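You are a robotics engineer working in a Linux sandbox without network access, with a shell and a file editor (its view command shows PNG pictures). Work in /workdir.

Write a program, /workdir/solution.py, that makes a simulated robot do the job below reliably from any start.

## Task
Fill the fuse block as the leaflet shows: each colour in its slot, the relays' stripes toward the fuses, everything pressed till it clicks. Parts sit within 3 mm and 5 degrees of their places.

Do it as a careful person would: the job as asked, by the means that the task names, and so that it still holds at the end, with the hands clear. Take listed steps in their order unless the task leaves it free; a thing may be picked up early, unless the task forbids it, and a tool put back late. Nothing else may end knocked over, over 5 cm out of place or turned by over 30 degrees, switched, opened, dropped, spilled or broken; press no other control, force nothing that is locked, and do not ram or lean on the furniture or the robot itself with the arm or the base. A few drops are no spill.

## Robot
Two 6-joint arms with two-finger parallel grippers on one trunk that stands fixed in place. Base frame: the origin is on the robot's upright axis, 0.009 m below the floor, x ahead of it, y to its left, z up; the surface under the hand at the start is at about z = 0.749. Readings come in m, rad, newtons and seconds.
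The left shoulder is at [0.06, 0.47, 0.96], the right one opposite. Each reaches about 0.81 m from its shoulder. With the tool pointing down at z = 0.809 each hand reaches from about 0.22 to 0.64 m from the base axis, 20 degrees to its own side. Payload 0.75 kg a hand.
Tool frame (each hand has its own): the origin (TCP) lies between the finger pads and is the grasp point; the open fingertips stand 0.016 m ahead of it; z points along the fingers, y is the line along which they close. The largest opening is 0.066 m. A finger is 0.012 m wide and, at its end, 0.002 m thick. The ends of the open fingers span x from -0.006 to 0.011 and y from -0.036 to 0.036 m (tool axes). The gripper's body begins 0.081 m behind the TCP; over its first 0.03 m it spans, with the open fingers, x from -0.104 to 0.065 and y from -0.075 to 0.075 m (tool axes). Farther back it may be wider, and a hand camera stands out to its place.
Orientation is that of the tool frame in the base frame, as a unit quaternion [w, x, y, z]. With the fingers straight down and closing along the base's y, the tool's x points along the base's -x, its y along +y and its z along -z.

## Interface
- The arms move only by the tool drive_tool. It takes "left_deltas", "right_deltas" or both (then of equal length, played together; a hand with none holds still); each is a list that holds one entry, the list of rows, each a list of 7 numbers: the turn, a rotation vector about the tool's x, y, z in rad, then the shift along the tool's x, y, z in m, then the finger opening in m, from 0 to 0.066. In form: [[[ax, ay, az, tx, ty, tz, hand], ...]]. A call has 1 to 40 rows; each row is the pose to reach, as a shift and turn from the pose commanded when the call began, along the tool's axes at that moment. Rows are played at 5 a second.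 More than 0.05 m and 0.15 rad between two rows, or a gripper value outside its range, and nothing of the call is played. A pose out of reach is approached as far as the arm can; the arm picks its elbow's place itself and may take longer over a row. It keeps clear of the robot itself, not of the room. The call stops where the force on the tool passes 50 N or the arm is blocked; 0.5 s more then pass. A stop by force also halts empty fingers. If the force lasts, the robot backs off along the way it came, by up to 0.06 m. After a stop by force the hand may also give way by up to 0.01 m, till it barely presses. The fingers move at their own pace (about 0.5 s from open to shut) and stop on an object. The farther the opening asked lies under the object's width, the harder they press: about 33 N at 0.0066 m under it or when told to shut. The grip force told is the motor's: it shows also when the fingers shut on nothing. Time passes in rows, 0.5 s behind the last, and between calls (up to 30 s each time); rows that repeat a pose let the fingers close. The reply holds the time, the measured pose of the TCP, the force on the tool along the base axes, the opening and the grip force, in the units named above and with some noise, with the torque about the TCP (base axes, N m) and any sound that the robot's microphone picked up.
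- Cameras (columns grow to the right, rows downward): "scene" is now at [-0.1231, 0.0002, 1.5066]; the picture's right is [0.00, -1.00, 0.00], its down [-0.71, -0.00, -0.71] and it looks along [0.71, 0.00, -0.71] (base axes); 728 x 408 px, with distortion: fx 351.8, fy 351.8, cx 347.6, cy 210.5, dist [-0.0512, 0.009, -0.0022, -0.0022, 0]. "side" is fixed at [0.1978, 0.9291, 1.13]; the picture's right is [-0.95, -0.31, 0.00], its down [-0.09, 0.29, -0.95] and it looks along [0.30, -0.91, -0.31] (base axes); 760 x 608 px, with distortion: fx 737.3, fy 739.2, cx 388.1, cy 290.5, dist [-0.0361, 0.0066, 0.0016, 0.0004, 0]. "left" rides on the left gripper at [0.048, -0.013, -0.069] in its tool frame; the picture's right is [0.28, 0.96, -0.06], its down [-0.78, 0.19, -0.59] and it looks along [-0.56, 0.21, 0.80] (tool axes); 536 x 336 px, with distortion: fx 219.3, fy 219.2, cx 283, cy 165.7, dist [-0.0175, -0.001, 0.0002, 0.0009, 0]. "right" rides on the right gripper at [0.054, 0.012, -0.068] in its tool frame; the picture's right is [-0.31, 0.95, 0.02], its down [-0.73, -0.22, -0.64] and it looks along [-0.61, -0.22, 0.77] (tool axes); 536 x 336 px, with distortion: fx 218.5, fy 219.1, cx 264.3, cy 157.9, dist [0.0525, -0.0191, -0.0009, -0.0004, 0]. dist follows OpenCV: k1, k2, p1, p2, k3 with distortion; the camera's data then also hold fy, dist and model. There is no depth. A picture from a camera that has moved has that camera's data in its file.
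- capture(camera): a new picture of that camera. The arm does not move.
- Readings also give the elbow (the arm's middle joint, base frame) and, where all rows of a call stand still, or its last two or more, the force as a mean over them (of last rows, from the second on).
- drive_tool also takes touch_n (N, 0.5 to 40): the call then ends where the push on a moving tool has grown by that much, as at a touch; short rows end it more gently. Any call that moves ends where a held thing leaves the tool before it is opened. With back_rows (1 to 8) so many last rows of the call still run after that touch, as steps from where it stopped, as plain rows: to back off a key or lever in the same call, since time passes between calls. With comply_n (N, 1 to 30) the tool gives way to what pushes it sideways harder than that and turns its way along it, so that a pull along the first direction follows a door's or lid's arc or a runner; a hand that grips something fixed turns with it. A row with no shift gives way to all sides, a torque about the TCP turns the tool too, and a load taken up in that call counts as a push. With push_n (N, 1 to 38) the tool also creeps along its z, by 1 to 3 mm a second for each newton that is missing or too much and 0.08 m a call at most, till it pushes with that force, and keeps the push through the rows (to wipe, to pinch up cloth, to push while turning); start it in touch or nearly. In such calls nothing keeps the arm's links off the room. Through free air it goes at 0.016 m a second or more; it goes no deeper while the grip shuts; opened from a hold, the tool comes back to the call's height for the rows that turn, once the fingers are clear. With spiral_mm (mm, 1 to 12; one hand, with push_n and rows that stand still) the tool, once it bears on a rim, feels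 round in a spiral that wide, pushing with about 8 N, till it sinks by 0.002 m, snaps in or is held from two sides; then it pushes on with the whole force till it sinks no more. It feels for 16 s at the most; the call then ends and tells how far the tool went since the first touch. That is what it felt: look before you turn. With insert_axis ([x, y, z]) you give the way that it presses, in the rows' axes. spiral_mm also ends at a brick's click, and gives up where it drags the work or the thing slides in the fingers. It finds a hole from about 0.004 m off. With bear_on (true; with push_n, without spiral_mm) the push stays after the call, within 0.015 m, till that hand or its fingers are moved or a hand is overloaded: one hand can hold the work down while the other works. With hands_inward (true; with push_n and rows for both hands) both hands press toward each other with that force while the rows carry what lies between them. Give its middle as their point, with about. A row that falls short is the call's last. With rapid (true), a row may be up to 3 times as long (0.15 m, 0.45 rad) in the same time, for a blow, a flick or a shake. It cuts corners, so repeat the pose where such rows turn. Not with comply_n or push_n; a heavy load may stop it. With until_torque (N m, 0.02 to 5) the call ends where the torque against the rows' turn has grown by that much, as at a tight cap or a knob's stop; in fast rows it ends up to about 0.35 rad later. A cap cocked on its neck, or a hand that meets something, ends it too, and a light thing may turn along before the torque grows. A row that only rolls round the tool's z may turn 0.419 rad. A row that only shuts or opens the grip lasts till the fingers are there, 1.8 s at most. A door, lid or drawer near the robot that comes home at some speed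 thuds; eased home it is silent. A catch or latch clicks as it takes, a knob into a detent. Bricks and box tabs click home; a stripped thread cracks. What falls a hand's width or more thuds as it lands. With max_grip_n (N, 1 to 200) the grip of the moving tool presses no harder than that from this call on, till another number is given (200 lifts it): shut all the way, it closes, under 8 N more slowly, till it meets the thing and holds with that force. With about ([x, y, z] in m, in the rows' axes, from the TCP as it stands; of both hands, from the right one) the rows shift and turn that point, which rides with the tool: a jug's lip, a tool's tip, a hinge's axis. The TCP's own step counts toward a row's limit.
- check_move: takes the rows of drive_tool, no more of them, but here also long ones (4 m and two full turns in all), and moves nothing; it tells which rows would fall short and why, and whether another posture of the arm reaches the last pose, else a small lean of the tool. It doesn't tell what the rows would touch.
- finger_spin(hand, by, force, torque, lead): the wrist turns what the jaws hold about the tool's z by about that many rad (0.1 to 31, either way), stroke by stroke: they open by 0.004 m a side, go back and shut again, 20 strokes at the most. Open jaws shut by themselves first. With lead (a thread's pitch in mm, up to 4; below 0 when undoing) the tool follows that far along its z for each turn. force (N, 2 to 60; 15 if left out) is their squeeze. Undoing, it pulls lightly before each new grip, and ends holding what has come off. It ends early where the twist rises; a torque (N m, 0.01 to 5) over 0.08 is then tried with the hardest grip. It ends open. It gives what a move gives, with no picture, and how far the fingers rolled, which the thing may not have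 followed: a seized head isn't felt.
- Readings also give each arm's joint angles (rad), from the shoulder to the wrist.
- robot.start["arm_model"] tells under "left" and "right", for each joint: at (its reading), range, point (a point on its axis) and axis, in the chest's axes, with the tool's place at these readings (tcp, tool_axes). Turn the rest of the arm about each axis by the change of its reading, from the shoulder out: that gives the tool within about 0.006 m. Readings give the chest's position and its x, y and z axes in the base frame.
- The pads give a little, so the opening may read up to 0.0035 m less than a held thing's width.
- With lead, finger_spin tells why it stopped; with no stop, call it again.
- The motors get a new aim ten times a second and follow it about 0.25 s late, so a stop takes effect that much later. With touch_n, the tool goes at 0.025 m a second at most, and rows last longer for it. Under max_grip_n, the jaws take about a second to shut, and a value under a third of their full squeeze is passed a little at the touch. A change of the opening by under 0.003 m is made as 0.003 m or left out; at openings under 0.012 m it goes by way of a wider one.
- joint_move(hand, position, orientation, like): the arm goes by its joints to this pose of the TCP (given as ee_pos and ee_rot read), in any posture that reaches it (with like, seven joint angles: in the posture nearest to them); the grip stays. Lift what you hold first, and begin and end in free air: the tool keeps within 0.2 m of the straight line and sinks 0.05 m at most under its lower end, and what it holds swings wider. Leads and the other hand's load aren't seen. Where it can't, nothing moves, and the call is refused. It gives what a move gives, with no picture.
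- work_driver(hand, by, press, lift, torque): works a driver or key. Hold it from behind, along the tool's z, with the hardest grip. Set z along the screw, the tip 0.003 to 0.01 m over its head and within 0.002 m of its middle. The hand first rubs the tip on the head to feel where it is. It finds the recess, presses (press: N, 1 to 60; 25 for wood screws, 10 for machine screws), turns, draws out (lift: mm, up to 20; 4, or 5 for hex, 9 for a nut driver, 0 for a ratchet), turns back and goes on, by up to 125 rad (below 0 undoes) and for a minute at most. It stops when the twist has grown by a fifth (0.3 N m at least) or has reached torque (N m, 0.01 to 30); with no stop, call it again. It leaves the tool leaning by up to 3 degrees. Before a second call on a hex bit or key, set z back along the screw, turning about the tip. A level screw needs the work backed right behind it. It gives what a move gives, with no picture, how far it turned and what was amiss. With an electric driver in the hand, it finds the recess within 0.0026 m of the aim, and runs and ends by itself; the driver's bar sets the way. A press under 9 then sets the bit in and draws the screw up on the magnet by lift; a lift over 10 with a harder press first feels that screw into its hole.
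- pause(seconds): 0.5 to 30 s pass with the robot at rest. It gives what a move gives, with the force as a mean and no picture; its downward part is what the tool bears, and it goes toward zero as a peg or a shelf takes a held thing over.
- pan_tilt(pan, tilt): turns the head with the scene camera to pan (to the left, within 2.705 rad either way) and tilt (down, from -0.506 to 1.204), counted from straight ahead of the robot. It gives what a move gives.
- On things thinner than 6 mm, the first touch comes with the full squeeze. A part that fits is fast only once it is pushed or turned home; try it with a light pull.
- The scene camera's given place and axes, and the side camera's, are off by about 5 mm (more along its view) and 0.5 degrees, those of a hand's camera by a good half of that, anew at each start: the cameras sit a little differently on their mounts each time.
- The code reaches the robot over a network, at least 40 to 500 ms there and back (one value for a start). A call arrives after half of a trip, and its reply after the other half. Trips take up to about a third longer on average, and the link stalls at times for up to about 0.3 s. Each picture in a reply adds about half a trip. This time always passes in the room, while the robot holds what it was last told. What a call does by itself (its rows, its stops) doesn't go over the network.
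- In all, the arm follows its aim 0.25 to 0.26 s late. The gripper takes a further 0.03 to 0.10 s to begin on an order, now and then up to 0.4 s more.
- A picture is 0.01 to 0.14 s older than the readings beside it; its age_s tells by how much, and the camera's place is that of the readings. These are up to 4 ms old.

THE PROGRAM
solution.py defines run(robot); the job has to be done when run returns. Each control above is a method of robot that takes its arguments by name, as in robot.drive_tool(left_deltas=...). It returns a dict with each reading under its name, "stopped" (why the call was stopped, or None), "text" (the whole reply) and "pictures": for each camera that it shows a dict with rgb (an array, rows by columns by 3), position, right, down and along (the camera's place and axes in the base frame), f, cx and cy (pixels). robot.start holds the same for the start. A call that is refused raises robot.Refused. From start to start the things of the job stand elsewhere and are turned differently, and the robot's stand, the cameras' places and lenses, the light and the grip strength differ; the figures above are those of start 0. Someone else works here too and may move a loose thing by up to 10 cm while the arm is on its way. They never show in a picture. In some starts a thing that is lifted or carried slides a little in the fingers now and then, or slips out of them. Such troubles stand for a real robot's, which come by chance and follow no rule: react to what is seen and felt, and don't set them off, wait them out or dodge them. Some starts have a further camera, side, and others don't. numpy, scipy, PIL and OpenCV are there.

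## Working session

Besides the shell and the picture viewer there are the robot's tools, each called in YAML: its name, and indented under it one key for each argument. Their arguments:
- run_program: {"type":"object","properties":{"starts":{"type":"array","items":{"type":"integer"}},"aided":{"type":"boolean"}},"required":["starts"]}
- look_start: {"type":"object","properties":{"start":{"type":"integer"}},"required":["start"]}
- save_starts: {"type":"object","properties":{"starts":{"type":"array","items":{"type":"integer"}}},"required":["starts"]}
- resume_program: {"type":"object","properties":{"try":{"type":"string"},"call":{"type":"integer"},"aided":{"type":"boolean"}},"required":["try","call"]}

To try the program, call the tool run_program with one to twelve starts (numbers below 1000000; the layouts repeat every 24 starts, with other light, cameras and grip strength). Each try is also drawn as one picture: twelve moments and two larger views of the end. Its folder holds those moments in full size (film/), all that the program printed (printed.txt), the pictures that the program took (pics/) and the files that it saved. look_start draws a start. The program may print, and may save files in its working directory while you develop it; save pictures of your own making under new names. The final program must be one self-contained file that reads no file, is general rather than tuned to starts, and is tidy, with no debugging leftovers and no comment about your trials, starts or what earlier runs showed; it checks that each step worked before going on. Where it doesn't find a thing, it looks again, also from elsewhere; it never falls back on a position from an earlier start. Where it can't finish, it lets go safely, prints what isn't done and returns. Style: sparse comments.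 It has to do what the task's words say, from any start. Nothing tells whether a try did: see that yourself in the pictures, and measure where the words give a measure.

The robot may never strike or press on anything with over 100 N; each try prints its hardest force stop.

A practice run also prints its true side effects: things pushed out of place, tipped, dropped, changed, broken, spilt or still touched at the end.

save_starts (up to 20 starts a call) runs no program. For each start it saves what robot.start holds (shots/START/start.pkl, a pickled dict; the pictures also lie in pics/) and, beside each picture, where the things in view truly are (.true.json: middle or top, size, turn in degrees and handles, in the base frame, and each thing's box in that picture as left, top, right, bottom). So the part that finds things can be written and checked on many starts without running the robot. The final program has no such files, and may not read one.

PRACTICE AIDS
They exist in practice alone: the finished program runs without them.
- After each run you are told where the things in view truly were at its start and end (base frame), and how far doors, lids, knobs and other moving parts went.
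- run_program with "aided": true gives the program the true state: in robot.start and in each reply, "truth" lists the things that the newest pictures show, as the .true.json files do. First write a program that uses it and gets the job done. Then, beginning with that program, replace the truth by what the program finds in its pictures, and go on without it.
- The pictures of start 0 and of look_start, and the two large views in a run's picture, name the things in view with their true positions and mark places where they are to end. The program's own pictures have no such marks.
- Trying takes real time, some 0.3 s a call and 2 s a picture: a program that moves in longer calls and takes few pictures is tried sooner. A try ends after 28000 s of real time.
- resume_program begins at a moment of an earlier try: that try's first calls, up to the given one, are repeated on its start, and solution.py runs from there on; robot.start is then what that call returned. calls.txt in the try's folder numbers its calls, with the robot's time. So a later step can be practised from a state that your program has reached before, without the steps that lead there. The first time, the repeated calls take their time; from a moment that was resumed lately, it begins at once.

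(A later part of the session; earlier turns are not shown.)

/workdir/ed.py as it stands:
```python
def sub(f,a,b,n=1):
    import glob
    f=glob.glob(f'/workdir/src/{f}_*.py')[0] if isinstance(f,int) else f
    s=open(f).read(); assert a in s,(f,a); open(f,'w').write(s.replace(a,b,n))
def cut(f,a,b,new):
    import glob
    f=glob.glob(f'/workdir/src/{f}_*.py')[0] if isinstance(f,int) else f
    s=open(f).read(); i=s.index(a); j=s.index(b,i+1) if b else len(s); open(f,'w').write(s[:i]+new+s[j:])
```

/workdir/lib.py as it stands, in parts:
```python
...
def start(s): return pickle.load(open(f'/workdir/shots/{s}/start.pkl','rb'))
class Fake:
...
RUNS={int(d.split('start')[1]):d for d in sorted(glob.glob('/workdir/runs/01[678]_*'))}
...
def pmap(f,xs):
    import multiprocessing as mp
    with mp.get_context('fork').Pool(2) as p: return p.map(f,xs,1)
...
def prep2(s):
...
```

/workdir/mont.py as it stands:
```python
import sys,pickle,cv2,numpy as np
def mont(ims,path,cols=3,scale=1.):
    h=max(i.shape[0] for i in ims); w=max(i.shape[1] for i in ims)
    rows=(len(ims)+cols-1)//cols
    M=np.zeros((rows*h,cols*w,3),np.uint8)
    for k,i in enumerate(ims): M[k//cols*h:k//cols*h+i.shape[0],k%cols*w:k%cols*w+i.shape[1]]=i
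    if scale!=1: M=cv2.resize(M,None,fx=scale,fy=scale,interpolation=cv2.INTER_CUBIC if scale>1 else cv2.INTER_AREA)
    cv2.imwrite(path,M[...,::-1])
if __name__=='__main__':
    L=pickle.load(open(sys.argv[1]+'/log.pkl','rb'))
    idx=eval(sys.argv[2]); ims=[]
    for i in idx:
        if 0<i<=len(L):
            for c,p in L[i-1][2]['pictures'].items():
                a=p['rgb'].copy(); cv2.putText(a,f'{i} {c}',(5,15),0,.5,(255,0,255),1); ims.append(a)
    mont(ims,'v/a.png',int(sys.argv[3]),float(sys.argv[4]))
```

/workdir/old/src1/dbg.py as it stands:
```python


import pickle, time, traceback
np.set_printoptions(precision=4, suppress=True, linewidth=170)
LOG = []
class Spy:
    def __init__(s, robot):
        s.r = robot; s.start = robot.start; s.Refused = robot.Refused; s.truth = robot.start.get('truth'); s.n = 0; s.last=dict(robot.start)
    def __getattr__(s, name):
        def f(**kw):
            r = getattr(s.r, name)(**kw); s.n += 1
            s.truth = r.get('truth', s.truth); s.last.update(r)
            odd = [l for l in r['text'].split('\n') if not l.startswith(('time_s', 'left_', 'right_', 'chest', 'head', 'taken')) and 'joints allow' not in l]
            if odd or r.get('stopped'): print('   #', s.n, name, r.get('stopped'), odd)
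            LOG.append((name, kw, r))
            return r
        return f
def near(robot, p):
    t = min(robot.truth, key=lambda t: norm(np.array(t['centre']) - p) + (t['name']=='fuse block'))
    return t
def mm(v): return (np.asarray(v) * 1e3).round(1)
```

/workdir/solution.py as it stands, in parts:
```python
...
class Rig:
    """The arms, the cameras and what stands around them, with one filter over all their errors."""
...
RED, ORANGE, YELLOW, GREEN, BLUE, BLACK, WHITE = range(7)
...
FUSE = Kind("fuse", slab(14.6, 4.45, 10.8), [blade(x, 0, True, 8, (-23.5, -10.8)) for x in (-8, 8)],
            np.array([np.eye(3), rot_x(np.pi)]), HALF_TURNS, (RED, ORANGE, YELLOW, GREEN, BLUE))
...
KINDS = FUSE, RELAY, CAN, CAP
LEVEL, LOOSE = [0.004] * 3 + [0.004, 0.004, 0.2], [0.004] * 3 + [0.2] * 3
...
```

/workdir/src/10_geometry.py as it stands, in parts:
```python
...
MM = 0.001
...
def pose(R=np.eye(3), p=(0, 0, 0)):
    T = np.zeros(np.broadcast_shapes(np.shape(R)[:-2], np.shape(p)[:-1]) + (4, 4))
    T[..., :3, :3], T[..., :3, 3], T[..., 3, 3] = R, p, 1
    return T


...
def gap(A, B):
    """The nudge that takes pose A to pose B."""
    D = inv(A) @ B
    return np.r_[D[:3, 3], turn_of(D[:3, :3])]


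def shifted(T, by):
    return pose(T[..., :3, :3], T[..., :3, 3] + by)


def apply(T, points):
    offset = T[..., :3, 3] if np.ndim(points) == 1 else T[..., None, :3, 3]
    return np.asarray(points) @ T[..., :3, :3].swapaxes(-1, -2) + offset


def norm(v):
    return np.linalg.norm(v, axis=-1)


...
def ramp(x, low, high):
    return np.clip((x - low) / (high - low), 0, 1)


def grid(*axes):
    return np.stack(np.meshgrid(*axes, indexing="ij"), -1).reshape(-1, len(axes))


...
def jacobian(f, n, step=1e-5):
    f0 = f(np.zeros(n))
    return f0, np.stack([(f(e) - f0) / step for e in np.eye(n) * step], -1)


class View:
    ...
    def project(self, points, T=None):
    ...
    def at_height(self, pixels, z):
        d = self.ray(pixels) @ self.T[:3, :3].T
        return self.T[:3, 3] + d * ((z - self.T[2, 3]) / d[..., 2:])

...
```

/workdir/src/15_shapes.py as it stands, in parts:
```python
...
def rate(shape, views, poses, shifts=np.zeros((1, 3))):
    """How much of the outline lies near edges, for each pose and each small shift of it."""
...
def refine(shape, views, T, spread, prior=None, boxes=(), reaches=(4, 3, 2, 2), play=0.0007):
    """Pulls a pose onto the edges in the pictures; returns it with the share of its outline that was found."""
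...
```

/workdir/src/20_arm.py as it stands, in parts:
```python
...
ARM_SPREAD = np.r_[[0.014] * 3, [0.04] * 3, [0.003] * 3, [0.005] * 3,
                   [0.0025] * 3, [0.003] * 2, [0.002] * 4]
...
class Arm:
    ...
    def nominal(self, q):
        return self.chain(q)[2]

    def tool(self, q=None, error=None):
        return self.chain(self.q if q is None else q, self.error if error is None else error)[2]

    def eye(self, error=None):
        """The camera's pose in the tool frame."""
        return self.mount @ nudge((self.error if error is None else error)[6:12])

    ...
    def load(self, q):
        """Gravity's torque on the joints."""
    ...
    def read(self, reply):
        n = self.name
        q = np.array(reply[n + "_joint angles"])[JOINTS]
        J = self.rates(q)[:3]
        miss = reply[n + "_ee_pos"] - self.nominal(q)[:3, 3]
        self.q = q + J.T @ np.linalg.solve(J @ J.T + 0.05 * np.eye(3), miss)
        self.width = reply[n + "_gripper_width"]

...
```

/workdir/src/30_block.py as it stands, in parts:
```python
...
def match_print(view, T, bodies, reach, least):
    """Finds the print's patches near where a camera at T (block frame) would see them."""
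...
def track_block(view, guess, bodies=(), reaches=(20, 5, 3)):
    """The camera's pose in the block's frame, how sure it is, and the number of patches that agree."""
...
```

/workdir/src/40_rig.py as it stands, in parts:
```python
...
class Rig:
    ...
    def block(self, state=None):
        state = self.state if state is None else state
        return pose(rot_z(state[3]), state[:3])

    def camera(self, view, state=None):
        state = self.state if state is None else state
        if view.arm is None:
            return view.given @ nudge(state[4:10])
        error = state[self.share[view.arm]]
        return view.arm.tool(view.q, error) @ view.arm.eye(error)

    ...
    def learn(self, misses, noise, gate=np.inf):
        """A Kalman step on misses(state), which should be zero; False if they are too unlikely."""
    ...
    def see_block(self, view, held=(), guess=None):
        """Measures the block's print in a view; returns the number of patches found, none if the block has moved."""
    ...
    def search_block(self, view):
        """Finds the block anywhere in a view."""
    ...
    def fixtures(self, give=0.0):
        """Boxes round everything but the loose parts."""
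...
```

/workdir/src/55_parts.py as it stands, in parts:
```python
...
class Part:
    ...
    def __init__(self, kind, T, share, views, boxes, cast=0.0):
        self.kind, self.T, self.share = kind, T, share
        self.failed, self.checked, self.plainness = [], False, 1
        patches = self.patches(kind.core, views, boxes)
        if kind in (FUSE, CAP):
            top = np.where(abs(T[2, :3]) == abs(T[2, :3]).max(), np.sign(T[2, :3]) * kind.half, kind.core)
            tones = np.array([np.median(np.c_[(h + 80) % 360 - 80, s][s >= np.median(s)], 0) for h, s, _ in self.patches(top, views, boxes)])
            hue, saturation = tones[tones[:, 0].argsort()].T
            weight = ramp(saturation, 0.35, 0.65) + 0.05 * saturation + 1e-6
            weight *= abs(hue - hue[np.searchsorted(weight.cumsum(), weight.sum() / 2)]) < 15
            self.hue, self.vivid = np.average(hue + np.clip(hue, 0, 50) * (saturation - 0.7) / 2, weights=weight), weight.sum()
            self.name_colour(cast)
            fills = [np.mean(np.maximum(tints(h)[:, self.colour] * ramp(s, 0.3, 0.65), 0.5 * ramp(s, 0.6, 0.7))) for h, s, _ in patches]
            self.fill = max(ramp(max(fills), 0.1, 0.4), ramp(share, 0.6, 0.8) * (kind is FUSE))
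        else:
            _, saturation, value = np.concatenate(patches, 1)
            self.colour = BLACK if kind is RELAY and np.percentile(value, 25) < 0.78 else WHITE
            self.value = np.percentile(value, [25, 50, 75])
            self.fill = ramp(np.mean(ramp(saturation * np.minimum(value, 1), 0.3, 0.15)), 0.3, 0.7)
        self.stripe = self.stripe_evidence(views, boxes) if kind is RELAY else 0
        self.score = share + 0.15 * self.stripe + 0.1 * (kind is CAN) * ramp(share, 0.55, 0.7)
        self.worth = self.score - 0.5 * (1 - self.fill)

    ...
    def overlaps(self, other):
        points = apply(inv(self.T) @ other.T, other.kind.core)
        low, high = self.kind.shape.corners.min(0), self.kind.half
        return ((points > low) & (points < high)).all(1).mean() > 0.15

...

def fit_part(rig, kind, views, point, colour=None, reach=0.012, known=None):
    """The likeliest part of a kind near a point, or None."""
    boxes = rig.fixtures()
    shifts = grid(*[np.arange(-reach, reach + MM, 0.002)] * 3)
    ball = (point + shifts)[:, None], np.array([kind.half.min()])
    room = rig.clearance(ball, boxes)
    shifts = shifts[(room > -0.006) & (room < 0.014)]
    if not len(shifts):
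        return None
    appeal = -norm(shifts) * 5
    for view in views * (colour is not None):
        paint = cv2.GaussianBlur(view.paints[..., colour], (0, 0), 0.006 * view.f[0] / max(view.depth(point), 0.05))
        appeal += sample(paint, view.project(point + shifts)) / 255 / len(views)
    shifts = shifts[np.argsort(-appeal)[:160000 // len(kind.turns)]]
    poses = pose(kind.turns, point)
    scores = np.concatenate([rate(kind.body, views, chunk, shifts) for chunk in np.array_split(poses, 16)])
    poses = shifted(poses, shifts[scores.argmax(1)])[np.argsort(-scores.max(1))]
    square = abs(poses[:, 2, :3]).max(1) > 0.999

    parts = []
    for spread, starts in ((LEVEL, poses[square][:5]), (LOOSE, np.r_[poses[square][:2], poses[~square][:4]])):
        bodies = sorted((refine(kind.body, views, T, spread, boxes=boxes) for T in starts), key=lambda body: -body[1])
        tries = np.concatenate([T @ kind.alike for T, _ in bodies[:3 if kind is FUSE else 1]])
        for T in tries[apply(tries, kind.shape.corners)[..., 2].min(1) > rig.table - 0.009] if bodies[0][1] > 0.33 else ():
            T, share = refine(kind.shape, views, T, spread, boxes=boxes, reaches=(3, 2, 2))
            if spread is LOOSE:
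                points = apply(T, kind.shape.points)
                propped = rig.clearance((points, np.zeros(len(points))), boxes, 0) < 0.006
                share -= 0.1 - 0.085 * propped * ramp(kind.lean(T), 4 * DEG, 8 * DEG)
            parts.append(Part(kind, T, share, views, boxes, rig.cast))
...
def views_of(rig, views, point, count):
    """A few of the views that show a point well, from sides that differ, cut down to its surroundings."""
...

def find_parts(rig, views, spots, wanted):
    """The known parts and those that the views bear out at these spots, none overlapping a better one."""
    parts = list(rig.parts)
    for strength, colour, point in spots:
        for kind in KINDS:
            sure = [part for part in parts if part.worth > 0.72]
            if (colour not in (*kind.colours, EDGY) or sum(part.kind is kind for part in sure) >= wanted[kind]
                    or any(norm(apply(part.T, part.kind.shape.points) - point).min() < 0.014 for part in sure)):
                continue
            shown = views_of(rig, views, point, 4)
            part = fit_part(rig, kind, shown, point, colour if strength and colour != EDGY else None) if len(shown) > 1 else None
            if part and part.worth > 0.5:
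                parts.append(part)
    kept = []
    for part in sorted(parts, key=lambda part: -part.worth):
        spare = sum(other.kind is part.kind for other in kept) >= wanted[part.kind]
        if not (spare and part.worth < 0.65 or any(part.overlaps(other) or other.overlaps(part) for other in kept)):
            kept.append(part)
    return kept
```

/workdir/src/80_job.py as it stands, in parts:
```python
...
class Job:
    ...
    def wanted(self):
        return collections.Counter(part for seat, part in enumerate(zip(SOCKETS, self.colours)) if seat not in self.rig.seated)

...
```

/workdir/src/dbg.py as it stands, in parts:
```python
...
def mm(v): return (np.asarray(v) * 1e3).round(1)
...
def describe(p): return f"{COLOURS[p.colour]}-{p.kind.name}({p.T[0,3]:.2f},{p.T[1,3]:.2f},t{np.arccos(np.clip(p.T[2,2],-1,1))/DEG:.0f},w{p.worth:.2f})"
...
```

View /workdir/v/a.png

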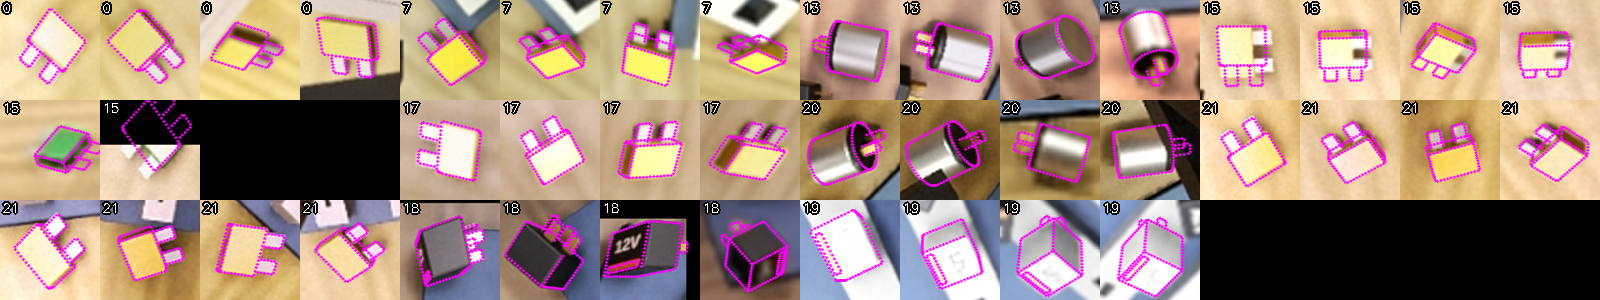

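```bash
cd /workdir && cat > e3.py <<'E'
from ed import *
sub(55,"ramp(share, 0.6, 0.8) * (kind is FUSE))","ramp(share, 0.6, 0.8) * (self.colour in (ORANGE, YELLOW)))")
sub(55,"colour=None, reach=0.012, known=None","colour=None, reach=0.016, known=None")
sub(55,'''    shifts = grid(*[np.arange(-reach, reach + MM, 0.002)] * 3)
''','''    shifts = grid(*[np.arange(-reach, reach + MM, 0.002)] * 3)[::2]
''')
cut(55,"    shifts = shifts[np.argsort(-appeal)","        bodies = sorted(",'''    square, starts = abs(kind.turns[:, 2]).max(1) > 0.999, []
    for turns in (kind.turns[square], kind.turns[~square]):
        poses, near = pose(turns, point), shifts[np.argsort(-appeal)[:90000 // len(turns)]]
        scores = np.concatenate([rate(kind.body, views, chunk, near) for chunk in np.array_split(poses, 8)])
        starts.append(shifted(poses, near[scores.argmax(1)])[np.argsort(-scores.max(1))])

    parts = []
    for spread, starts in ((LEVEL, starts[0][:6]), (LOOSE, np.r_[starts[0][:2], starts[1][:4]])):
''')
cut(55,"def find_parts",None,'''def find_parts(rig, views, spots, wanted):
    """The known parts and those that the views bear out at these spots, none overlapping a better one."""
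    parts, tried = list(rig.parts), []
    for strength, colour, point in spots:
        for kind in KINDS:
            sure = [part for part in parts if part.worth > 0.75]
            if (colour not in (*kind.colours, EDGY) or sum(part.kind is kind for part in sure) >= wanted[kind]
                    or any(norm(apply(part.T, part.kind.shape.points) - point).min() < 0.014 for part in sure)
                    or any(other is kind and norm(place - point) < 0.008 for other, place in tried)):
                continue
            tried.append((kind, point))
            shown = views_of(rig, views, point, 4)
            new = fit_part(rig, kind, shown, point, colour if strength and colour != EDGY else None) if len(shown) > 1 else None
            if new and new.worth > 0.5:
                rivals = [part for part in parts if part.overlaps(new) or new.overlaps(part)]
                if all(new.worth > part.worth for part in rivals):
                    parts = [part for part in parts if part not in rivals] + [new]
    return sorted(parts, key=lambda part: -part.worth)
''')
E
python3 e3.py; cat > t24.py <<'E'
exec(open('lib.py').read())
def sightings(rig,part,views):
    out=[]; point=part.T[:3,3]
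    for view in views_of(rig,views,point,6):
        shifts=grid(np.arange(-8,9,1.),np.arange(-8,9,1.),[0])@view.T[:3,:3].T*MM
        T=shifted(part.T,shifts[rate(part.kind.shape,[view],part.T[None],shifts).argmax()])
        T,share=refine(part.kind.shape,[view],T,[.002]*3+[.003]*3,boxes=rig.fixtures(),reaches=(2,2),play=1e-5)
        if share>.65: out.append((view,view.project(T[:3,3])))
    return out
def learn_part(rig,part,views):
    seen=sightings(rig,part,views); point=part.T[:3,3]
    if len(seen)<2: return []
    def misses(state,by=0): return np.concatenate([v.project(point+by,rig.camera(v,state))-u for v,u in seen])
    r,J=jacobian(lambda x:misses(rig.state,x),3)
    res=r-J@np.linalg.lstsq(J,r)[0]
    ok=LEARN and rig.learn(misses,J@J.T*.02**2+np.eye(len(r))*.6**2,6*len(r))
    return [(part.T[1,3]<0,np.sqrt(res@res/(len(r)-3)),len(seen),ok)]
def one(s):
    global LEARN
    D,rig=prep2(s); vs=D['survey']; o=''
    for v in D['all']: v.paints=v.rgb
    for a in rig.arms: a.error=rig.state[rig.share[a]]
    parts=load(f'cache/parts{s}.pkl'); close=load(f'cache/close{s}.pkl'); cv={tuple(t['centre']):x for t,x in D['close']}
    for k in range(3):
        LEARN=k==1
        R=sum([learn_part(rig,p,vs) for p in parts],[]) if LEARN else sum([learn_part(rig,p,cv[tuple(p.t['centre'])]) for p in close],[])
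        R=np.array(R); o+=' | '+' '.join(f'{np.median(R[R[:,0]==i,1]):.1f}/{R[R[:,0]==i,1].max():.1f}({R[R[:,0]==i,2].sum():.0f})' for i in (0,1) if (R[:,0]==i).any())+f' ok{R[:,3].sum():.0f}/{len(R)}'*LEARN
    print(s,o)
pmap(one,eval(sys.argv[1]) if sys.argv[1:] else sorted(RUNS))
E
time python3 t24.py
```

```text
0  | 0.2/0.5(27) 0.3/0.8(18) | 0.3/0.5(41) 0.3/0.3(31) ok17/17 | 0.3/0.5(27) 0.3/0.8(18)
1  | 0.4/1.2(27) 0.5/0.6(16) | 0.3/0.5(49) 0.3/0.8(34) ok18/18 | 0.4/1.2(27) 0.5/0.7(16)
3  | 0.4/0.7(27) 0.2/0.6(15) | 0.2/0.4(38) 0.3/0.4(48) ok18/18 | 0.4/0.7(27) 0.3/0.6(15)
2  | 0.4/0.7(24) 0.5/0.8(20) | 0.3/0.4(40) 0.5/3.0(40) ok19/20 | 0.5/0.7(24) 0.3/0.6(20)
4  | 0.3/0.6(23) 0.3/0.6(21) | 0.4/0.9(37) 0.3/1.2(43) ok18/18 | 0.3/0.5(23) 0.2/0.5(21)
5  | 0.6/1.7(27) 0.3/0.4(18) | 0.5/0.7(50) 0.3/0.3(32) ok18/18 | 0.6/1.8(27) 0.3/0.3(18)
6  | 0.9/1.0(27) 0.7/1.2(15) | 0.5/0.8(41) 0.4/0.8(30) ok18/18 | 0.8/1.3(27) 0.6/1.2(15)
7  | 0.4/0.5(26) 0.4/0.5(16) | 0.3/0.7(45) 0.3/0.6(29) ok17/17 | 0.4/0.6(26) 0.3/0.5(16)
8  | 0.3/1.2(29) 0.4/0.6(18) | 0.3/2.7(46) 0.3/0.5(28) ok17/18 | 0.3/1.1(29) 0.4/0.6(18)
9  | 0.3/1.1(27) 0.3/0.5(18) | 0.2/0.5(41) 0.3/0.7(32) ok18/18 | 0.4/1.0(27) 0.3/0.5(18)
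11  | 0.3/0.3(24) 0.3/0.4(17) | 0.3/1.0(46) 0.3/0.6(27) ok18/18 | 0.2/0.4(24) 0.3/0.5(17)
12  | 0.4/0.6(27) 0.4/1.6(18) | 0.2/0.3(33) 0.4/0.7(47) ok16/16 | 0.4/0.6(27) 0.3/1.8(18)
13  | 0.4/1.0(26) 0.2/0.5(18) | 0.4/0.7(45) 0.4/0.5(17) ok15/15 | 0.2/0.8(26) 0.3/0.7(18)
14  | 0.4/0.7(27) 0.3/0.5(18) | 0.3/2.3(55) 0.4/0.7(32) ok17/18 | 0.5/0.7(27) 0.3/0.5(18)
15  | 0.4/1.6(30) 0.3/0.6(15) | 0.5/0.8(44) 0.4/0.6(26) ok16/16 | 0.3/1.3(30) 0.3/0.6(15)
16  | 0.5/0.8(27) 1.4/4.6(18) | 0.3/4.1(32) 2.3/3.8(46) ok10/18 | 0.5/0.9(27) 1.4/4.8(18)
17  | 0.3/0.6(24) 0.4/1.0(18) | 0.4/0.5(36) 0.6/0.8(49) ok17/17 | 0.3/0.6(24) 0.4/0.7(18)
18  | 0.4/1.1(26) 0.5/0.8(18) | 0.5/1.0(44) 0.3/0.3(17) ok15/15 | 0.4/1.1(26) 0.5/0.7(18)
19  | 0.4/0.6(24) 0.5/0.6(17) | 0.5/0.7(41) 0.4/0.5(47) ok17/17 | 0.3/0.5(24) 0.6/0.7(17)
20  | 0.4/0.6(24) 0.4/0.4(15) | 0.3/2.1(50) 0.3/0.5(34) ok16/17 | 0.4/0.6(24) 0.5/0.5(15)
21  | 0.3/1.1(27) 0.4/1.4(18) | 0.4/0.6(38) 0.4/0.9(29) ok16/16 | 0.4/1.1(27) 0.4/1.4(18)
22  | 0.3/0.6(24) 0.4/0.6(18) | 0.4/0.7(47) 0.2/1.4(21) ok16/16 | 0.3/0.6(24) 0.4/0.5(18)
23  | 0.5/2.4(27) 0.4/0.8(15) | 0.4/0.7(47) 0.6/0.7(25) ok16/16 | 0.4/2.5(27) 0.5/0.7(15)
34  | 0.4/0.5(26) 0.3/0.6(17) | 0.4/0.8(49) 0.3/0.4(39) ok18/18 | 0.3/0.6(26) 0.3/0.7(17)
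real	0m47.030s
user	1m28.168s
sys	0m0.803s
```

```bash
cd /workdir && cat > t25.py <<'E'
exec(open('lib.py').read())
s=int(sys.argv[1]); D,old=prep2(s); rig=Rig(Fake(s))
for v in D['all']: v.arm=v.arm and rig.arms[v.arm.name=='right']
v=D['scene']; v.T=rig.camera(v); print(rig.search_block(v),rig.state[:4])
for v in D['cal']+D['survey']+[D['scene2']]:
    v.T=rig.camera(v); rig.surprise=0; n=rig.see_block(v,guess=rig.block() if v in D['cal'] else None)
    if n or rig.surprise: print(v.arm and v.arm.name,n,round(rig.surprise,1),rig.state[:4],v.arm and v.q.round(2))
print([(a.error/ARM_SPREAD).round(1) for a in rig.arms])
E
python3 t25.py 16; head -30 runs/020_start6/notes.txt; tail -8 runs/020_start6/printed.txt; grep -h calibrate runs/020_start[0-57]/notes.txt | awk '{printf "%s/%s ",$5,$6}'
```

```text
19 [ 0.5028  0.0912  0.7944 -1.1199]
left 18 2.9 [ 0.5017  0.0948  0.7939 -1.1165] [0.5  0.73 0.99 0.35 1.35 1.74]
left 28 2.2 [ 0.5032  0.0932  0.7942 -1.1169] [ 0.71  0.39  2.24 -2.77  0.53 -0.17]
left 29 1.9 [ 0.5026  0.0935  0.7944 -1.1159] [0.56 0.42 2.07 2.53 0.24 0.52]
left 29 0.4 [ 0.5025  0.0935  0.794  -1.115 ] [ 0.67  0.4   1.73 -0.11  0.45 -2.86]
left 24 2.9 [ 0.5032  0.0932  0.7919 -1.1159] [ 0.58  1.    0.64  0.19  1.57 -2.29]
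left 26 3.0 [ 0.5029  0.0925  0.7923 -1.1153] [ 1.11  0.62  1.7  -1.23  1.05 -0.93]
right 22 9.7 [ 0.4968  0.0873  0.7923 -1.1282] [0.63 0.86 0.92 0.66 1.01 1.94]
right 34 4.3 [ 0.4972  0.0865  0.7926 -1.1262] [ 0.93  0.64  1.76 -2.83  0.25 -0.25]
right 31 21.0 [ 0.4975  0.0867  0.7925 -1.1283] [ 1.    0.74  1.32 -0.66  0.44 -2.19]
right 32 12.9 [ 0.4969  0.0858  0.7927 -1.129 ] [0.78 0.65 1.74 2.35 0.29 0.62]
right 27 11.2 [ 0.4968  0.0862  0.7926 -1.1288] [0.83 0.75 1.34 0.37 0.31 2.6 ]
right 30 16.7 [ 0.4986  0.0877  0.7913 -1.1271] [ 1.01  1.    0.55 -0.28  1.25  0.79]
left 22 10.1 [ 0.498   0.088   0.7916 -1.1247] [ 0.67  0.79  0.87 -0.27  1.34 -1.89]
left 26 2.6 [ 0.498   0.0877  0.7917 -1.1249] [ 0.87  0.49  1.39 -0.3   1.27 -1.37]
left 10 1.4 [ 0.498   0.0874  0.7917 -1.1248] [ 1.18  0.55  1.29 -0.26  1.42 -1.1 ]
left 4 2.4 [ 0.4981  0.0873  0.7918 -1.1244] [ 0.88  0.18  1.89 -0.16  1.31 -0.61]
left 6 6.6 [ 0.4983  0.0873  0.7921 -1.1239] [ 0.4  -0.1   2.24 -0.29  1.12 -1.  ]
left 15 4.5 [ 0.4982  0.0877  0.792  -1.122 ] [ 0.58  0.27  1.75 -0.32  1.14 -1.34]
left 11 1.8 [ 0.4981  0.0878  0.7921 -1.1209] [ 0.24  0.26  1.77 -0.32  1.1  -1.42]
left 26 6.2 [ 0.4977  0.0877  0.7921 -1.1221] [ 0.45  0.5   1.38 -0.29  1.13 -1.78]
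left 3 2.7 [ 0.4976  0.0879  0.7922 -1.1217] [ 0.14  0.69  1.05 -0.24  1.17 -2.12]
right 3 8.0 [ 0.4983  0.0888  0.792  -1.1212] [0.5  0.68 1.07 0.25 1.5  1.01]
right 6 16.2 [ 0.4982  0.088   0.7922 -1.1225] [ 0.38  0.77  0.85 -0.17  1.54 -0.92]
None 19 0.3 [ 0.4982  0.088   0.7922 -1.123 ] None
[array([ 1.5,  0.2,  0.2, -1.4,  0.8, -0. , -0.6, -1. , -0.3,  0.1, -0.2, -0.1, -0.5,  0.1, -0.4,  1.3, -1.4,  0.1,  0.1,  0.4,  0.8]), array([-1.3,  1.4, -1.4,  1. ,  2. , -0.8,  0.5, -0.1, -0.9, -0.7,  0.4,  0.1,  0.8, -0.1,  0.5, -1.2,  0.4, -0.5, -0.4, -0.2,  1. ])]
7 10.6 leaflet 0.821819150420585
9 18.2 calibrate left 0 425.1
11 24.2 calibrate left 0 425.1
                  ~~~~~~~~~^^^^^^^^^^^^^^^^^^^^^^^^^^^^^^^^^^^^^^^^^^^^^^^^^^^^^^^^^^^^^^^^^^^^^^^^^^^^^^^^^
    return _wrapfunc(a, 'argmax', axis=axis, out=out, **kwds)
    return bound(*args, **kwds)
ValueError: attempt to get argmax of an empty sequence

seated 0 steps 0
22/2.3 30/2.0 29/1.0 33/0.2 26/2.5 27/1.9 20/9.1 30/1.4 28/1.2 26/0.3 20/0.2 23/3.3 23/3.8 31/4.4 27/3.3 30/3.8 21/1.4 27/3.7 28/0.9 31/3.2 28/1.0 27/1.6 26/2.9 33/1.4 24/3.6 32/1.3 28/2.5 30/2.3 28/3.3 33/1.6 21/5.5 25/7.5 26/3.9 28/8.4 27/1.6 30/1.5 21/3.6 28/1.8 28/2.4 25/6.4 30/2.2 29/5.0 27/4.4 32/2.0 21/3.6 31/7.2 30/0.7 32/0.4 22/1.5 30/5.5 29/2.3 30/4.4 27/2.7 31/1.6 22/1.7 33/3.8 29/1.0 26/1.7 27/1.3 30/0.9 19/5.1 29/2.0 28/5.6 31/1.2 22/15.3 24/11.6 23/1.5 30/1.2 31/10.7 28/1.2 26/1.3 30/2.4 30/7.7 30/1.9 29/2.0 26/1.1 21/6.3 30/4.4 28/3.8 29/6.6 29/9.1 30/1.1 25/0.2 27/3.6 
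```

```bash
cd /workdir && cat > t26.py <<'E'
src=open('t24.py').read(); exec(src[:src.index('def one')])
def one(sa):
    s,ai=sa
    D,rig=prep2(s); arm=rig.arms[ai]
    for v in D['all']: v.paints=v.rgb
    B=[]
    for v in D['cal']+D['survey']:
        if v.arm is arm:
            T,N,c=track_block(v,inv(rig.block())@v.T)
            if c>5: B.append((v,T,np.linalg.cholesky(inv(N+np.diag([.0002]*3+[.001]*3)**2)).T))
    P=[(p.T[:3,3],x) for p in load(f'cache/parts{s}.pkl') for x in [sightings(rig,p,[v for v in D['survey'] if v.arm is arm])] if len(x)>2]
    for v in D['all']:
        if v.arm is arm: v.ld=arm.load(v.q)
    e0=rig.state[rig.share[arm]]; out=[]
    for name,f,sp in (('none',lambda v:0*v.q,1),('gain',lambda v:v.q,.01),('load',lambda v:v.ld,np.array([1,.002,.003,.02,.02,.02])),('lash',lambda v:np.tanh(v.ld/.05),.01),('sin',lambda v:np.sin(v.q),.01),('cos',lambda v:np.cos(v.q),.01)):
        def res(x,split=False):
            e=x[:21]*ARM_SPREAD; blk=rig.block(rig.state[:4]+x[27:31]*.02); C={}
            def cam(v):
                k=v.q.tobytes()
                if k not in C: v.ld=arm.load(v.q); C[k]=arm.tool(v.q+f(v)*x[21:27]*sp,e)@arm.eye(e)
                return C[k]
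            a=np.concatenate([L@gap(blk@T,cam(v)) for v,T,L in B]); b=[]
            for p,seen in P:
                r,J=jacobian(lambda d:np.concatenate([v.project(p+d,cam(v))-u for v,u in seen]),3); b.append((r-J@np.linalg.lstsq(J,r)[0])/.4)
            b=np.concatenate(b)
            return (a,b) if split else np.r_[a,b,x]
        fit=least_squares(res,np.r_[e0/ARM_SPREAD,np.zeros(10)],loss='soft_l1',f_scale=2,max_nfev=12); a,b=res(fit.x,True)
        print(s,ai,name,round(fit.cost),np.sqrt(np.mean(a**2)).round(2),np.sqrt(np.mean(b**2)).round(2),(fit.x[21:27]).round(1))
pmap(one,[(16,1),(6,0)])
E
time python3 t26.py | sort -s -k1,1
```

```text
16 1 none 428 3.04 3.85 [-0. -0. -0. -0. -0.  0.]
16 1 gain 397 2.75 3.8 [ 0.3 -2.3 -1.2 -0.1 -0.5  0.1]
16 1 load 365 2.27 3.7 [ 0.  -1.1  0.5  0.6 -1.1  0.4]
16 1 lash 411 2.74 3.79 [ 0.   0.5 -0.   0.4 -0.2  2.1]
16 1 sin 364 3.36 3.27 [-1.  -4.  -3.3 -0.4 -2.   0.2]
16 1 cos 402 3.31 3.65 [-2.5 -0.6 -0.6 -0.4  0.4 -0.2]
6 0 none 36 0.96 0.66 [ 0. -0.  0. -0.  0.  0.]
6 0 gain 31 0.79 0.59 [ 0.4  0.7  0.2  0.1  0.3 -0.1]
6 0 load 36 0.98 0.64 [ 0.   0.1  0.2 -0.1 -0.  -0. ]
6 0 lash 31 1.0 0.53 [-0.  -0.2  0.4 -0.2 -0.1  0.3]
6 0 sin 32 0.88 0.57 [ 0.5  0.5  0.1  0.1  0.4 -0.2]
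6 0 cos 31 0.77 0.63 [-0.4 -0.4  0.   0.3 -0.3  0.1]
real	0m25.815s
user	0m47.363s
sys	0m1.315s
```

```bash
cd /workdir && cat > t27.py <<'E'
exec(open('lib.py').read())
for s in (16,6,15,0):
    D,rig=prep2(s)
    for a in rig.arms:
        G=np.array([gap(a.nominal(v.q)@a.mount,v.given) for v in D['all'] if v.arm is a])*1e3
        v=[v for v in D['all'] if v.arm is a][0]
        print(s,a.name,G.mean(0).round(1),G.std(0).round(1),v.f,v.c,v.dist)
D,rig=prep2(16); vs=[v for v in D['cal'] if v.arm.name=='right']; ims=[]
for v in vs:
    T,N,c=track_block(v,inv(rig.block())@v.T); print(c,mm(gap(rig.block()@T,v.T)))
E
python3 t27.py; sed -n 1,12p runs/018_start16/calls.txt | cut -c1-200
```

```text
16 left [ 0.2  0.2 -0.1 -1.5 -1.  -0.6] [0.2 0.3 0.3 1.2 1.5 1.6] [199.5 199.6] [283.2 171.2] [ 0.0401 -0.0095 -0.0007  0.0016  0.    ]
16 right [-0.1  0.  -0.2 -1.7  0.4  1.1] [0.2 0.2 0.2 1.7 1.4 1.5] [211.7 212. ] [267.6 162.6] [-0.0157  0.0066  0.0006 -0.0017  0.    ]
6 left [ 0.4 -0.1 -0.1  0.7  0.1 -1.2] [0.3 0.2 0.3 1.7 2.  1.5] [220.2 220.1] [263.1 172.5] [ 0.0236 -0.0043  0.     -0.0009  0.    ]
6 right [ 0.2  0.  -0.1 -0.3 -0.2 -0.2] [0.3 0.2 0.3 1.3 1.6 1.3] [223.8 223.8] [269.1 170.7] [ 0.0417  0.0014 -0.0008 -0.0002  0.    ]
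15 left [ 0.2 -0.1 -0.1  0.4 -1.1 -0.2] [0.2 0.3 0.2 1.3 1.3 1.7] [225.5 225. ] [272.1 159.6] [-0.0157  0.0071 -0.     -0.0002  0.    ]
15 right [-0.3  0.2 -0.3  1.3 -0.9  0.3] [0.3 0.2 0.2 0.8 1.  1. ] [195.2 194.9] [261.3 161.8] [ 0.0417 -0.0167  0.0005  0.0015  0.    ]
0 left [ 0.2 -0.2  0.2 -0.7 -0.4 -0.2] [0.2 0.2 0.2 0.9 1.2 1.1] [219.3 219.2] [282.5 165.2] [-0.0175 -0.001   0.0002  0.0009  0.    ]
0 right [ 0.2  0.1 -0.1 -0.7 -0.9 -1.3] [0.2 0.2 0.2 0.9 1.1 1. ] [218.5 219.1] [263.8 157.4] [ 0.0525 -0.0191 -0.0009 -0.0004  0.    ]
22 [-0.4  0.   0.7  2.2 -1.2 -5.9]
34 [-0.7  0.9 -0.1 -5.  -1.4  0.8]
31 [ 0.2  0.9 -0.8  2.3  1.1  0.9]
32 [ 0.2  0.3 -0.4  3.2  2.6 -2.2]
27 [-0.5  0.5  0.7 -3.4 -2.  -0.9]
30 [-0.1 -0.3  0.3 -2.8 -1.5  2. ]
1 2.3 s drive_tool
2 3.2 s joint_move
3 6.3 s drive_tool
4 7.3 s joint_move
5 8.6 s pan_tilt
6 9.8 s pause
7 10.0 s capture
8 16.2 s drive_tool
9 16.4 s capture
10 21.6 s drive_tool
11 21.8 s capture
12 27.9 s drive_tool
```

```bash
cd /workdir && cat > t28.py <<'E'
src=open('t24.py').read(); exec(src[:src.index('def one')])
s=16; D,rig=prep2(s); arm=rig.arms[1]
for v in D['all']: v.paints=v.rgb
vs=[v for v in D['cal']+D['survey']+[v for t,x in D['close'] for v in x] if v.arm is arm]; ps=[p for p in load(f'cache/parts{s}.pkl') if p.T[1,3]<0]
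print([describe(p) for p in ps])
for v in vs:
    o=[]
    for i,p in enumerate(ps):
        for w,u in sightings(rig,p,[v]): o.append(f'{i}:'+str(mm(w.at_height(u,p.T[2,3])-p.T[:3,3])[:2].round().astype(int)))
    print(v.q.round(2),*o)
E
python3 t28.py
```

```text
['white-can(0.39,-0.08,t90,w0.87)', 'orange-fuse(0.62,-0.22,t0,w0.80)', 'black-relay(0.52,-0.33,t90,w0.77)', 'red-fuse(0.61,-0.17,t0,w0.77)', 'yellow-fuse(0.57,-0.18,t0,w0.71)', 'blue-fuse(0.58,-0.24,t0,w0.66)', 'red-cap(0.67,-0.33,t0,w0.61)', 'black-relay(0.58,-0.32,t90,w0.55)', 'white-relay(0.44,-0.22,t90,w0.54)']
[0.63 0.86 0.92 0.66 1.01 1.94]
[ 0.93  0.64  1.76 -2.83  0.25 -0.25]
[ 1.    0.74  1.32 -0.66  0.44 -2.19] 0:[-1 -2]
[0.78 0.65 1.74 2.35 0.29 0.62] 0:[ 0 -1]
[0.83 0.75 1.34 0.37 0.31 2.6 ] 0:[-2 -1]
[ 1.01  1.    0.55 -0.28  1.25  0.79] 1:[  4 -11] 3:[  5 -12] 4:[ 5 -9] 5:[  7 -13] 6:[-6  3]
[0.35 0.97 0.52 0.31 1.53 1.69] 2:[ 9 -9] 4:[ 9 -8] 6:[ 5 -2]
[0.5  0.68 1.07 0.25 1.5  1.01] 1:[ 1 -1] 2:[0 0] 4:[1 1] 5:[2 2] 6:[-6 10] 7:[1 3] 8:[1 2]
[0.8  0.6  1.21 0.26 1.43 1.03] 0:[0 2] 1:[ 3 -2] 3:[ 7 -4] 4:[4 0] 5:[7 0] 7:[1 4] 8:[2 1]
[0.52 0.23 1.83 0.13 1.3  0.48] 1:[0 2] 2:[4 1] 4:[9 5] 5:[12  8] 6:[ 1 10] 7:[4 3] 8:[5 4]
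[ 0.05  0.14  1.95 -0.02  1.31  0.06]
[ 0.42  0.41  1.49 -0.1   1.32 -0.34] 1:[2 2] 2:[-1  1] 3:[2 1] 4:[2 5] 5:[3 8] 7:[0 2] 8:[0 3]
[ 0.18  0.55  1.3  -0.24  1.5  -0.57] 1:[-1  3] 2:[-2  1] 5:[-1 11] 7:[-1  1]
[ 0.38  0.77  0.85 -0.17  1.54 -0.92] 1:[-1  0] 2:[-2 -1] 3:[-1 -2] 4:[-1  2] 5:[-2  6] 6:[-7  7] 7:[1 0] 8:[0 0]
[ 0.22  0.93  0.6  -0.39  1.49 -1.61] 3:[-3 -6] 4:[3 0] 5:[2 5] 6:[0 0] 7:[ 7 -7]
[ 0.42  0.9   0.67 -0.32  1.28 -2.16] 0:[ 8 -6] 1:[ 1 -8] 3:[ 2 -9] 4:[ 1 -4] 5:[-1 -1] 6:[-3  1] 8:[ 4 -4]
[ 0.55  0.61  1.56 -0.65  0.97 -1.2 ] 2:[-3  0] 7:[-1  2] 8:[-3  2]
[ 0.19  0.67  1.39  0.14  1.07 -1.97] 0:[-1 -2] 2:[-3 -2] 7:[-1 -2] 8:[-2  1]
[ 0.27  0.84  1.07  0.01  1.32 -2.88] 2:[-4 -1] 4:[-6  6] 5:[-8 10] 7:[ 0 -1]
[ 0.4   0.57  1.65 -0.62  0.48 -2.03] 1:[-1  1] 2:[-3 -2] 7:[ 0 -1]
[ 0.18  1.01  0.73  0.1   1.42 -2.18] 0:[ 4 -2] 2:[ 1 -5] 4:[-2  7] 5:[-4 10] 6:[-2  1] 7:[ 6 -6] 8:[ 2 -1]
[ 0.68  0.97  1.18 -1.1   1.3  -0.96] 6:[-12   8] 7:[-4  2]
[ 0.84  0.61  1.57 -0.58  1.11 -0.99] 0:[-3  3] 1:[1 0] 3:[1 0] 4:[1 3] 5:[4 5] 8:[-2  2]
[ 0.45  0.53  1.65  0.17  0.91 -1.75] 0:[-2  2] 3:[4 3] 4:[3 7] 5:[5 9] 8:[0 1]
[ 0.51  0.69  1.34  0.05  1.18 -2.65] 8:[-1  0]
[ 0.64  0.63  1.48 -0.54  0.57 -2.15] 1:[-2 -4] 3:[-2 -5] 4:[-3 -1] 5:[-4  0] 7:[0 0] 8:[-2 -1]
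[ 0.42  0.99  0.72  0.14  1.37 -1.68] 1:[ 3 -5] 4:[ 1 -1] 5:[0 0] 8:[ 3 -4]
[ 0.91  1.04  0.98 -1.09  1.34 -1.09] 1:[-6 -4] 2:[-7 -2] 3:[-5 -5] 4:[-6 -2] 5:[-5 -2] 7:[-6  4]
[ 0.67  0.93  0.91 -0.56  1.06 -1.76] 1:[-5 -6] 3:[-5 -6] 4:[-6 -3] 5:[-7 -2]
[ 0.44  0.98  0.74  0.1   1.23 -0.89] 1:[ 2 -6] 3:[ 2 -6] 4:[ 1 -2] 5:[0 0]
[ 0.54  0.91  0.87 -0.09  1.1   0.3 ] 1:[-2 -2] 3:[-2 -3] 4:[-3  0] 5:[-2  0] 6:[-9  8] 7:[-2  2]
[0.72 1.   0.79 0.38 1.57 0.95] 0:[-2  2]
[ 1.01  0.65  1.41 -0.23  0.94  1.37] 0:[-1  2] 4:[12 -6] 5:[ 19 -11]
[ 0.92  0.52  1.65 -0.06  0.71  0.16] 0:[-1  3] 5:[20 -4] 8:[2 0]
```

```bash
cd /workdir && python3 - <<'E'
exec(open('lib.py').read())
print(collections.Counter((k,p.get('model'),tuple(sorted(p))) for s in S for k,p in start(s)['pictures'].items()))
for s,ai in ((16,1),(16,0),(6,0),(5,0)):
    D,rig=prep2(s); vs=[v for v in D['cal'] if v.arm is rig.arms[ai]]; O=[];I=[]
    for v in vs:
        T,N,c=track_block(v,inv(rig.block())@v.T); f=match_print(v,T,[],3,.72); O.append(f[:,:3].astype(np.float32)); I.append(f[:,3:].astype(np.float32))
    K=np.array([[v.f[0],0,v.c[0]],[0,v.f[1],v.c[1]],[0,0,1]])
    r=cv2.calibrateCamera(O,I,v.size[::-1],K.copy(),v.dist.copy(),flags=cv2.CALIB_USE_INTRINSIC_GUESS|cv2.CALIB_FIX_K3|cv2.CALIB_FIX_K2|cv2.CALIB_FIX_TANGENT_DIST)
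    print(s,ai,r[0],(r[1]-K)[:2].round(1).tolist(),r[2].ravel()-v.dist)
E
```

```text
Counter({('scene', 'radial', ('age_s', 'along', 'cx', 'cy', 'dist', 'down', 'f', 'fy', 'model', 'position', 'rgb', 'right')): 26, ('right', 'radial', ('age_s', 'along', 'cx', 'cy', 'dist', 'down', 'f', 'fy', 'model', 'position', 'rgb', 'right')): 26, ('left', 'radial', ('age_s', 'along', 'cx', 'cy', 'dist', 'down', 'f', 'fy', 'model', 'position', 'rgb', 'right')): 26, ('side', 'radial', ('age_s', 'along', 'cx', 'cy', 'dist', 'down', 'f', 'fy', 'model', 'position', 'rgb', 'right')): 26})
16 1 0.13936147502163093 [[0.8, 0.0, -0.7], [0.0, 0.4, 0.1]] [-0.0005  0.      0.      0.      0.    ]
16 0 0.15579566680346577 [[-0.0, 0.0, 0.4], [0.0, -0.2, -0.7]] [-0.0009  0.      0.      0.      0.    ]
6 0 0.15248897423817812 [[2.0, 0.0, 2.2], [0.0, 2.2, 0.1]] [-0.0004  0.      0.      0.      0.    ]
5 0 0.14266840696712058 [[-0.7, 0.0, 0.4], [0.0, -0.9, -0.1]] [-0.0018  0.      0.      0.      0.    ]
```

```bash
cd /workdir && cat > t29.py <<'E'
exec(open('lib.py').read())
def one(sa):
    s,ai=sa
    D,rig=prep2(s); arm=rig.arms[ai]; B=[]
    for v in D['all']:
        if v.arm is arm:
            T,N,c=track_block(v,inv(rig.block())@v.T)
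            if c>5: v.ld=arm.load(v.q); B.append((v,T,np.linalg.cholesky(inv(N+np.diag([.0002]*3+[.001]*3)**2)).T))
    e0=rig.state[rig.share[arm]]; o=[]
    def run(f,n,wide=1):
        def res(x):
            e=x[:21]*ARM_SPREAD*wide; blk=rig.block(rig.state[:4]+x[21:25]*.03)
            return np.r_[np.concatenate([L@gap(blk@T,f(v,e,x[25:])@arm.eye(e)) for v,T,L in B]),x]
        fit=least_squares(res,np.r_[e0/ARM_SPREAD/wide,np.zeros(4+n)],max_nfev=10); return round(fit.cost),fit.x
    c,x=run(lambda v,e,x:arm.tool(v.q,e),0); print(s,ai,len(B),'none',c,x.round(1))
    c,x=run(lambda v,e,x:arm.tool(v.q,e),0,8); print(s,ai,'wide',c,(8*x[:21]).round(1))
    for name,g in (('gain',lambda v:v.q*.03),('load',lambda v:v.ld*[1,.01,.01,.1,.1,.1]),('lash',lambda v:np.tanh(v.ld/.05)*.03),('sin',lambda v:np.sin(v.q)*.03),('cos',lambda v:np.cos(v.q)*.03)):
        c,x=run(lambda v,e,x:arm.tool(v.q+g(v)*x,e),6); print(s,ai,name,c,x[25:].round(1))
pmap(one,[(16,1),(6,0)])
E
time python3 t29.py | sort -s -k1,1
```

```text
16 1 9 none 262 [-0.3  1.8 -1.6  1.1  2.  -0.8  0.7 -0.2  0.   0.1  0.5  0.1  0.  -0.   0.  -2.2 -0.1 -0.7 -1.6 -3.4  0.3 -0.3  0.2 -0.3  0.4]
16 1 wide 238 [-1.2  1.6 -1.8  1.1  2.  -0.8  0.6 -0.  -0.5 -0.   0.5  0.2  0.7  0.3  0.9 -3.1  1.  -0.5 -1.6 -8.2 -1. ]
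16 1 gain 238 [ 0.  -0.2 -0.1 -0.   0.2  0. ]
16 1 load 200 [ 0.  -0.1 -0.2  0.2 -0.2  0.5]
16 1 lash 212 [ 0.   1.  -0.6  0.1 -0.2  0.4]
16 1 sin 201 [ 0.  -0.6 -0.6 -0.3  0.   0.2]
16 1 cos 225 [-0.3  0.  -0.1  0.1 -0.5  0.1]
6 0 10 none 33 [-0.   0.   0.6 -0.1 -1.   0.1  0.3 -0.8  1.6  0.6 -1.5 -1.   0.   0.  -0.   0.5 -1.8  0.1  0.7  0.9 -1.  -0.1 -0.1  0.1 -0. ]
6 0 wide 23 [-0.1  0.2  0.7 -0.  -1.   0.1  0.2 -0.9  1.7  0.7 -1.6 -1.   0.1  0.5 -0.4  0.1 -2.8 -0.1  0.9  2.7 -1.6]
6 0 gain 25 [-0.   0.2  0.1  0.   0.1  0. ]
6 0 load 30 [-0.   0.1 -0.1  0.   0.  -0.7]
6 0 lash 31 [ 0.  -0.   0.3 -0.  -0.  -0.3]
6 0 sin 25 [-0.1  0.3  0.4  0.   0.2  0. ]
6 0 cos 28 [ 0.  -0.2 -0.   0.  -0.   0. ]
real	0m8.172s
user	0m11.951s
sys	0m1.678s
```

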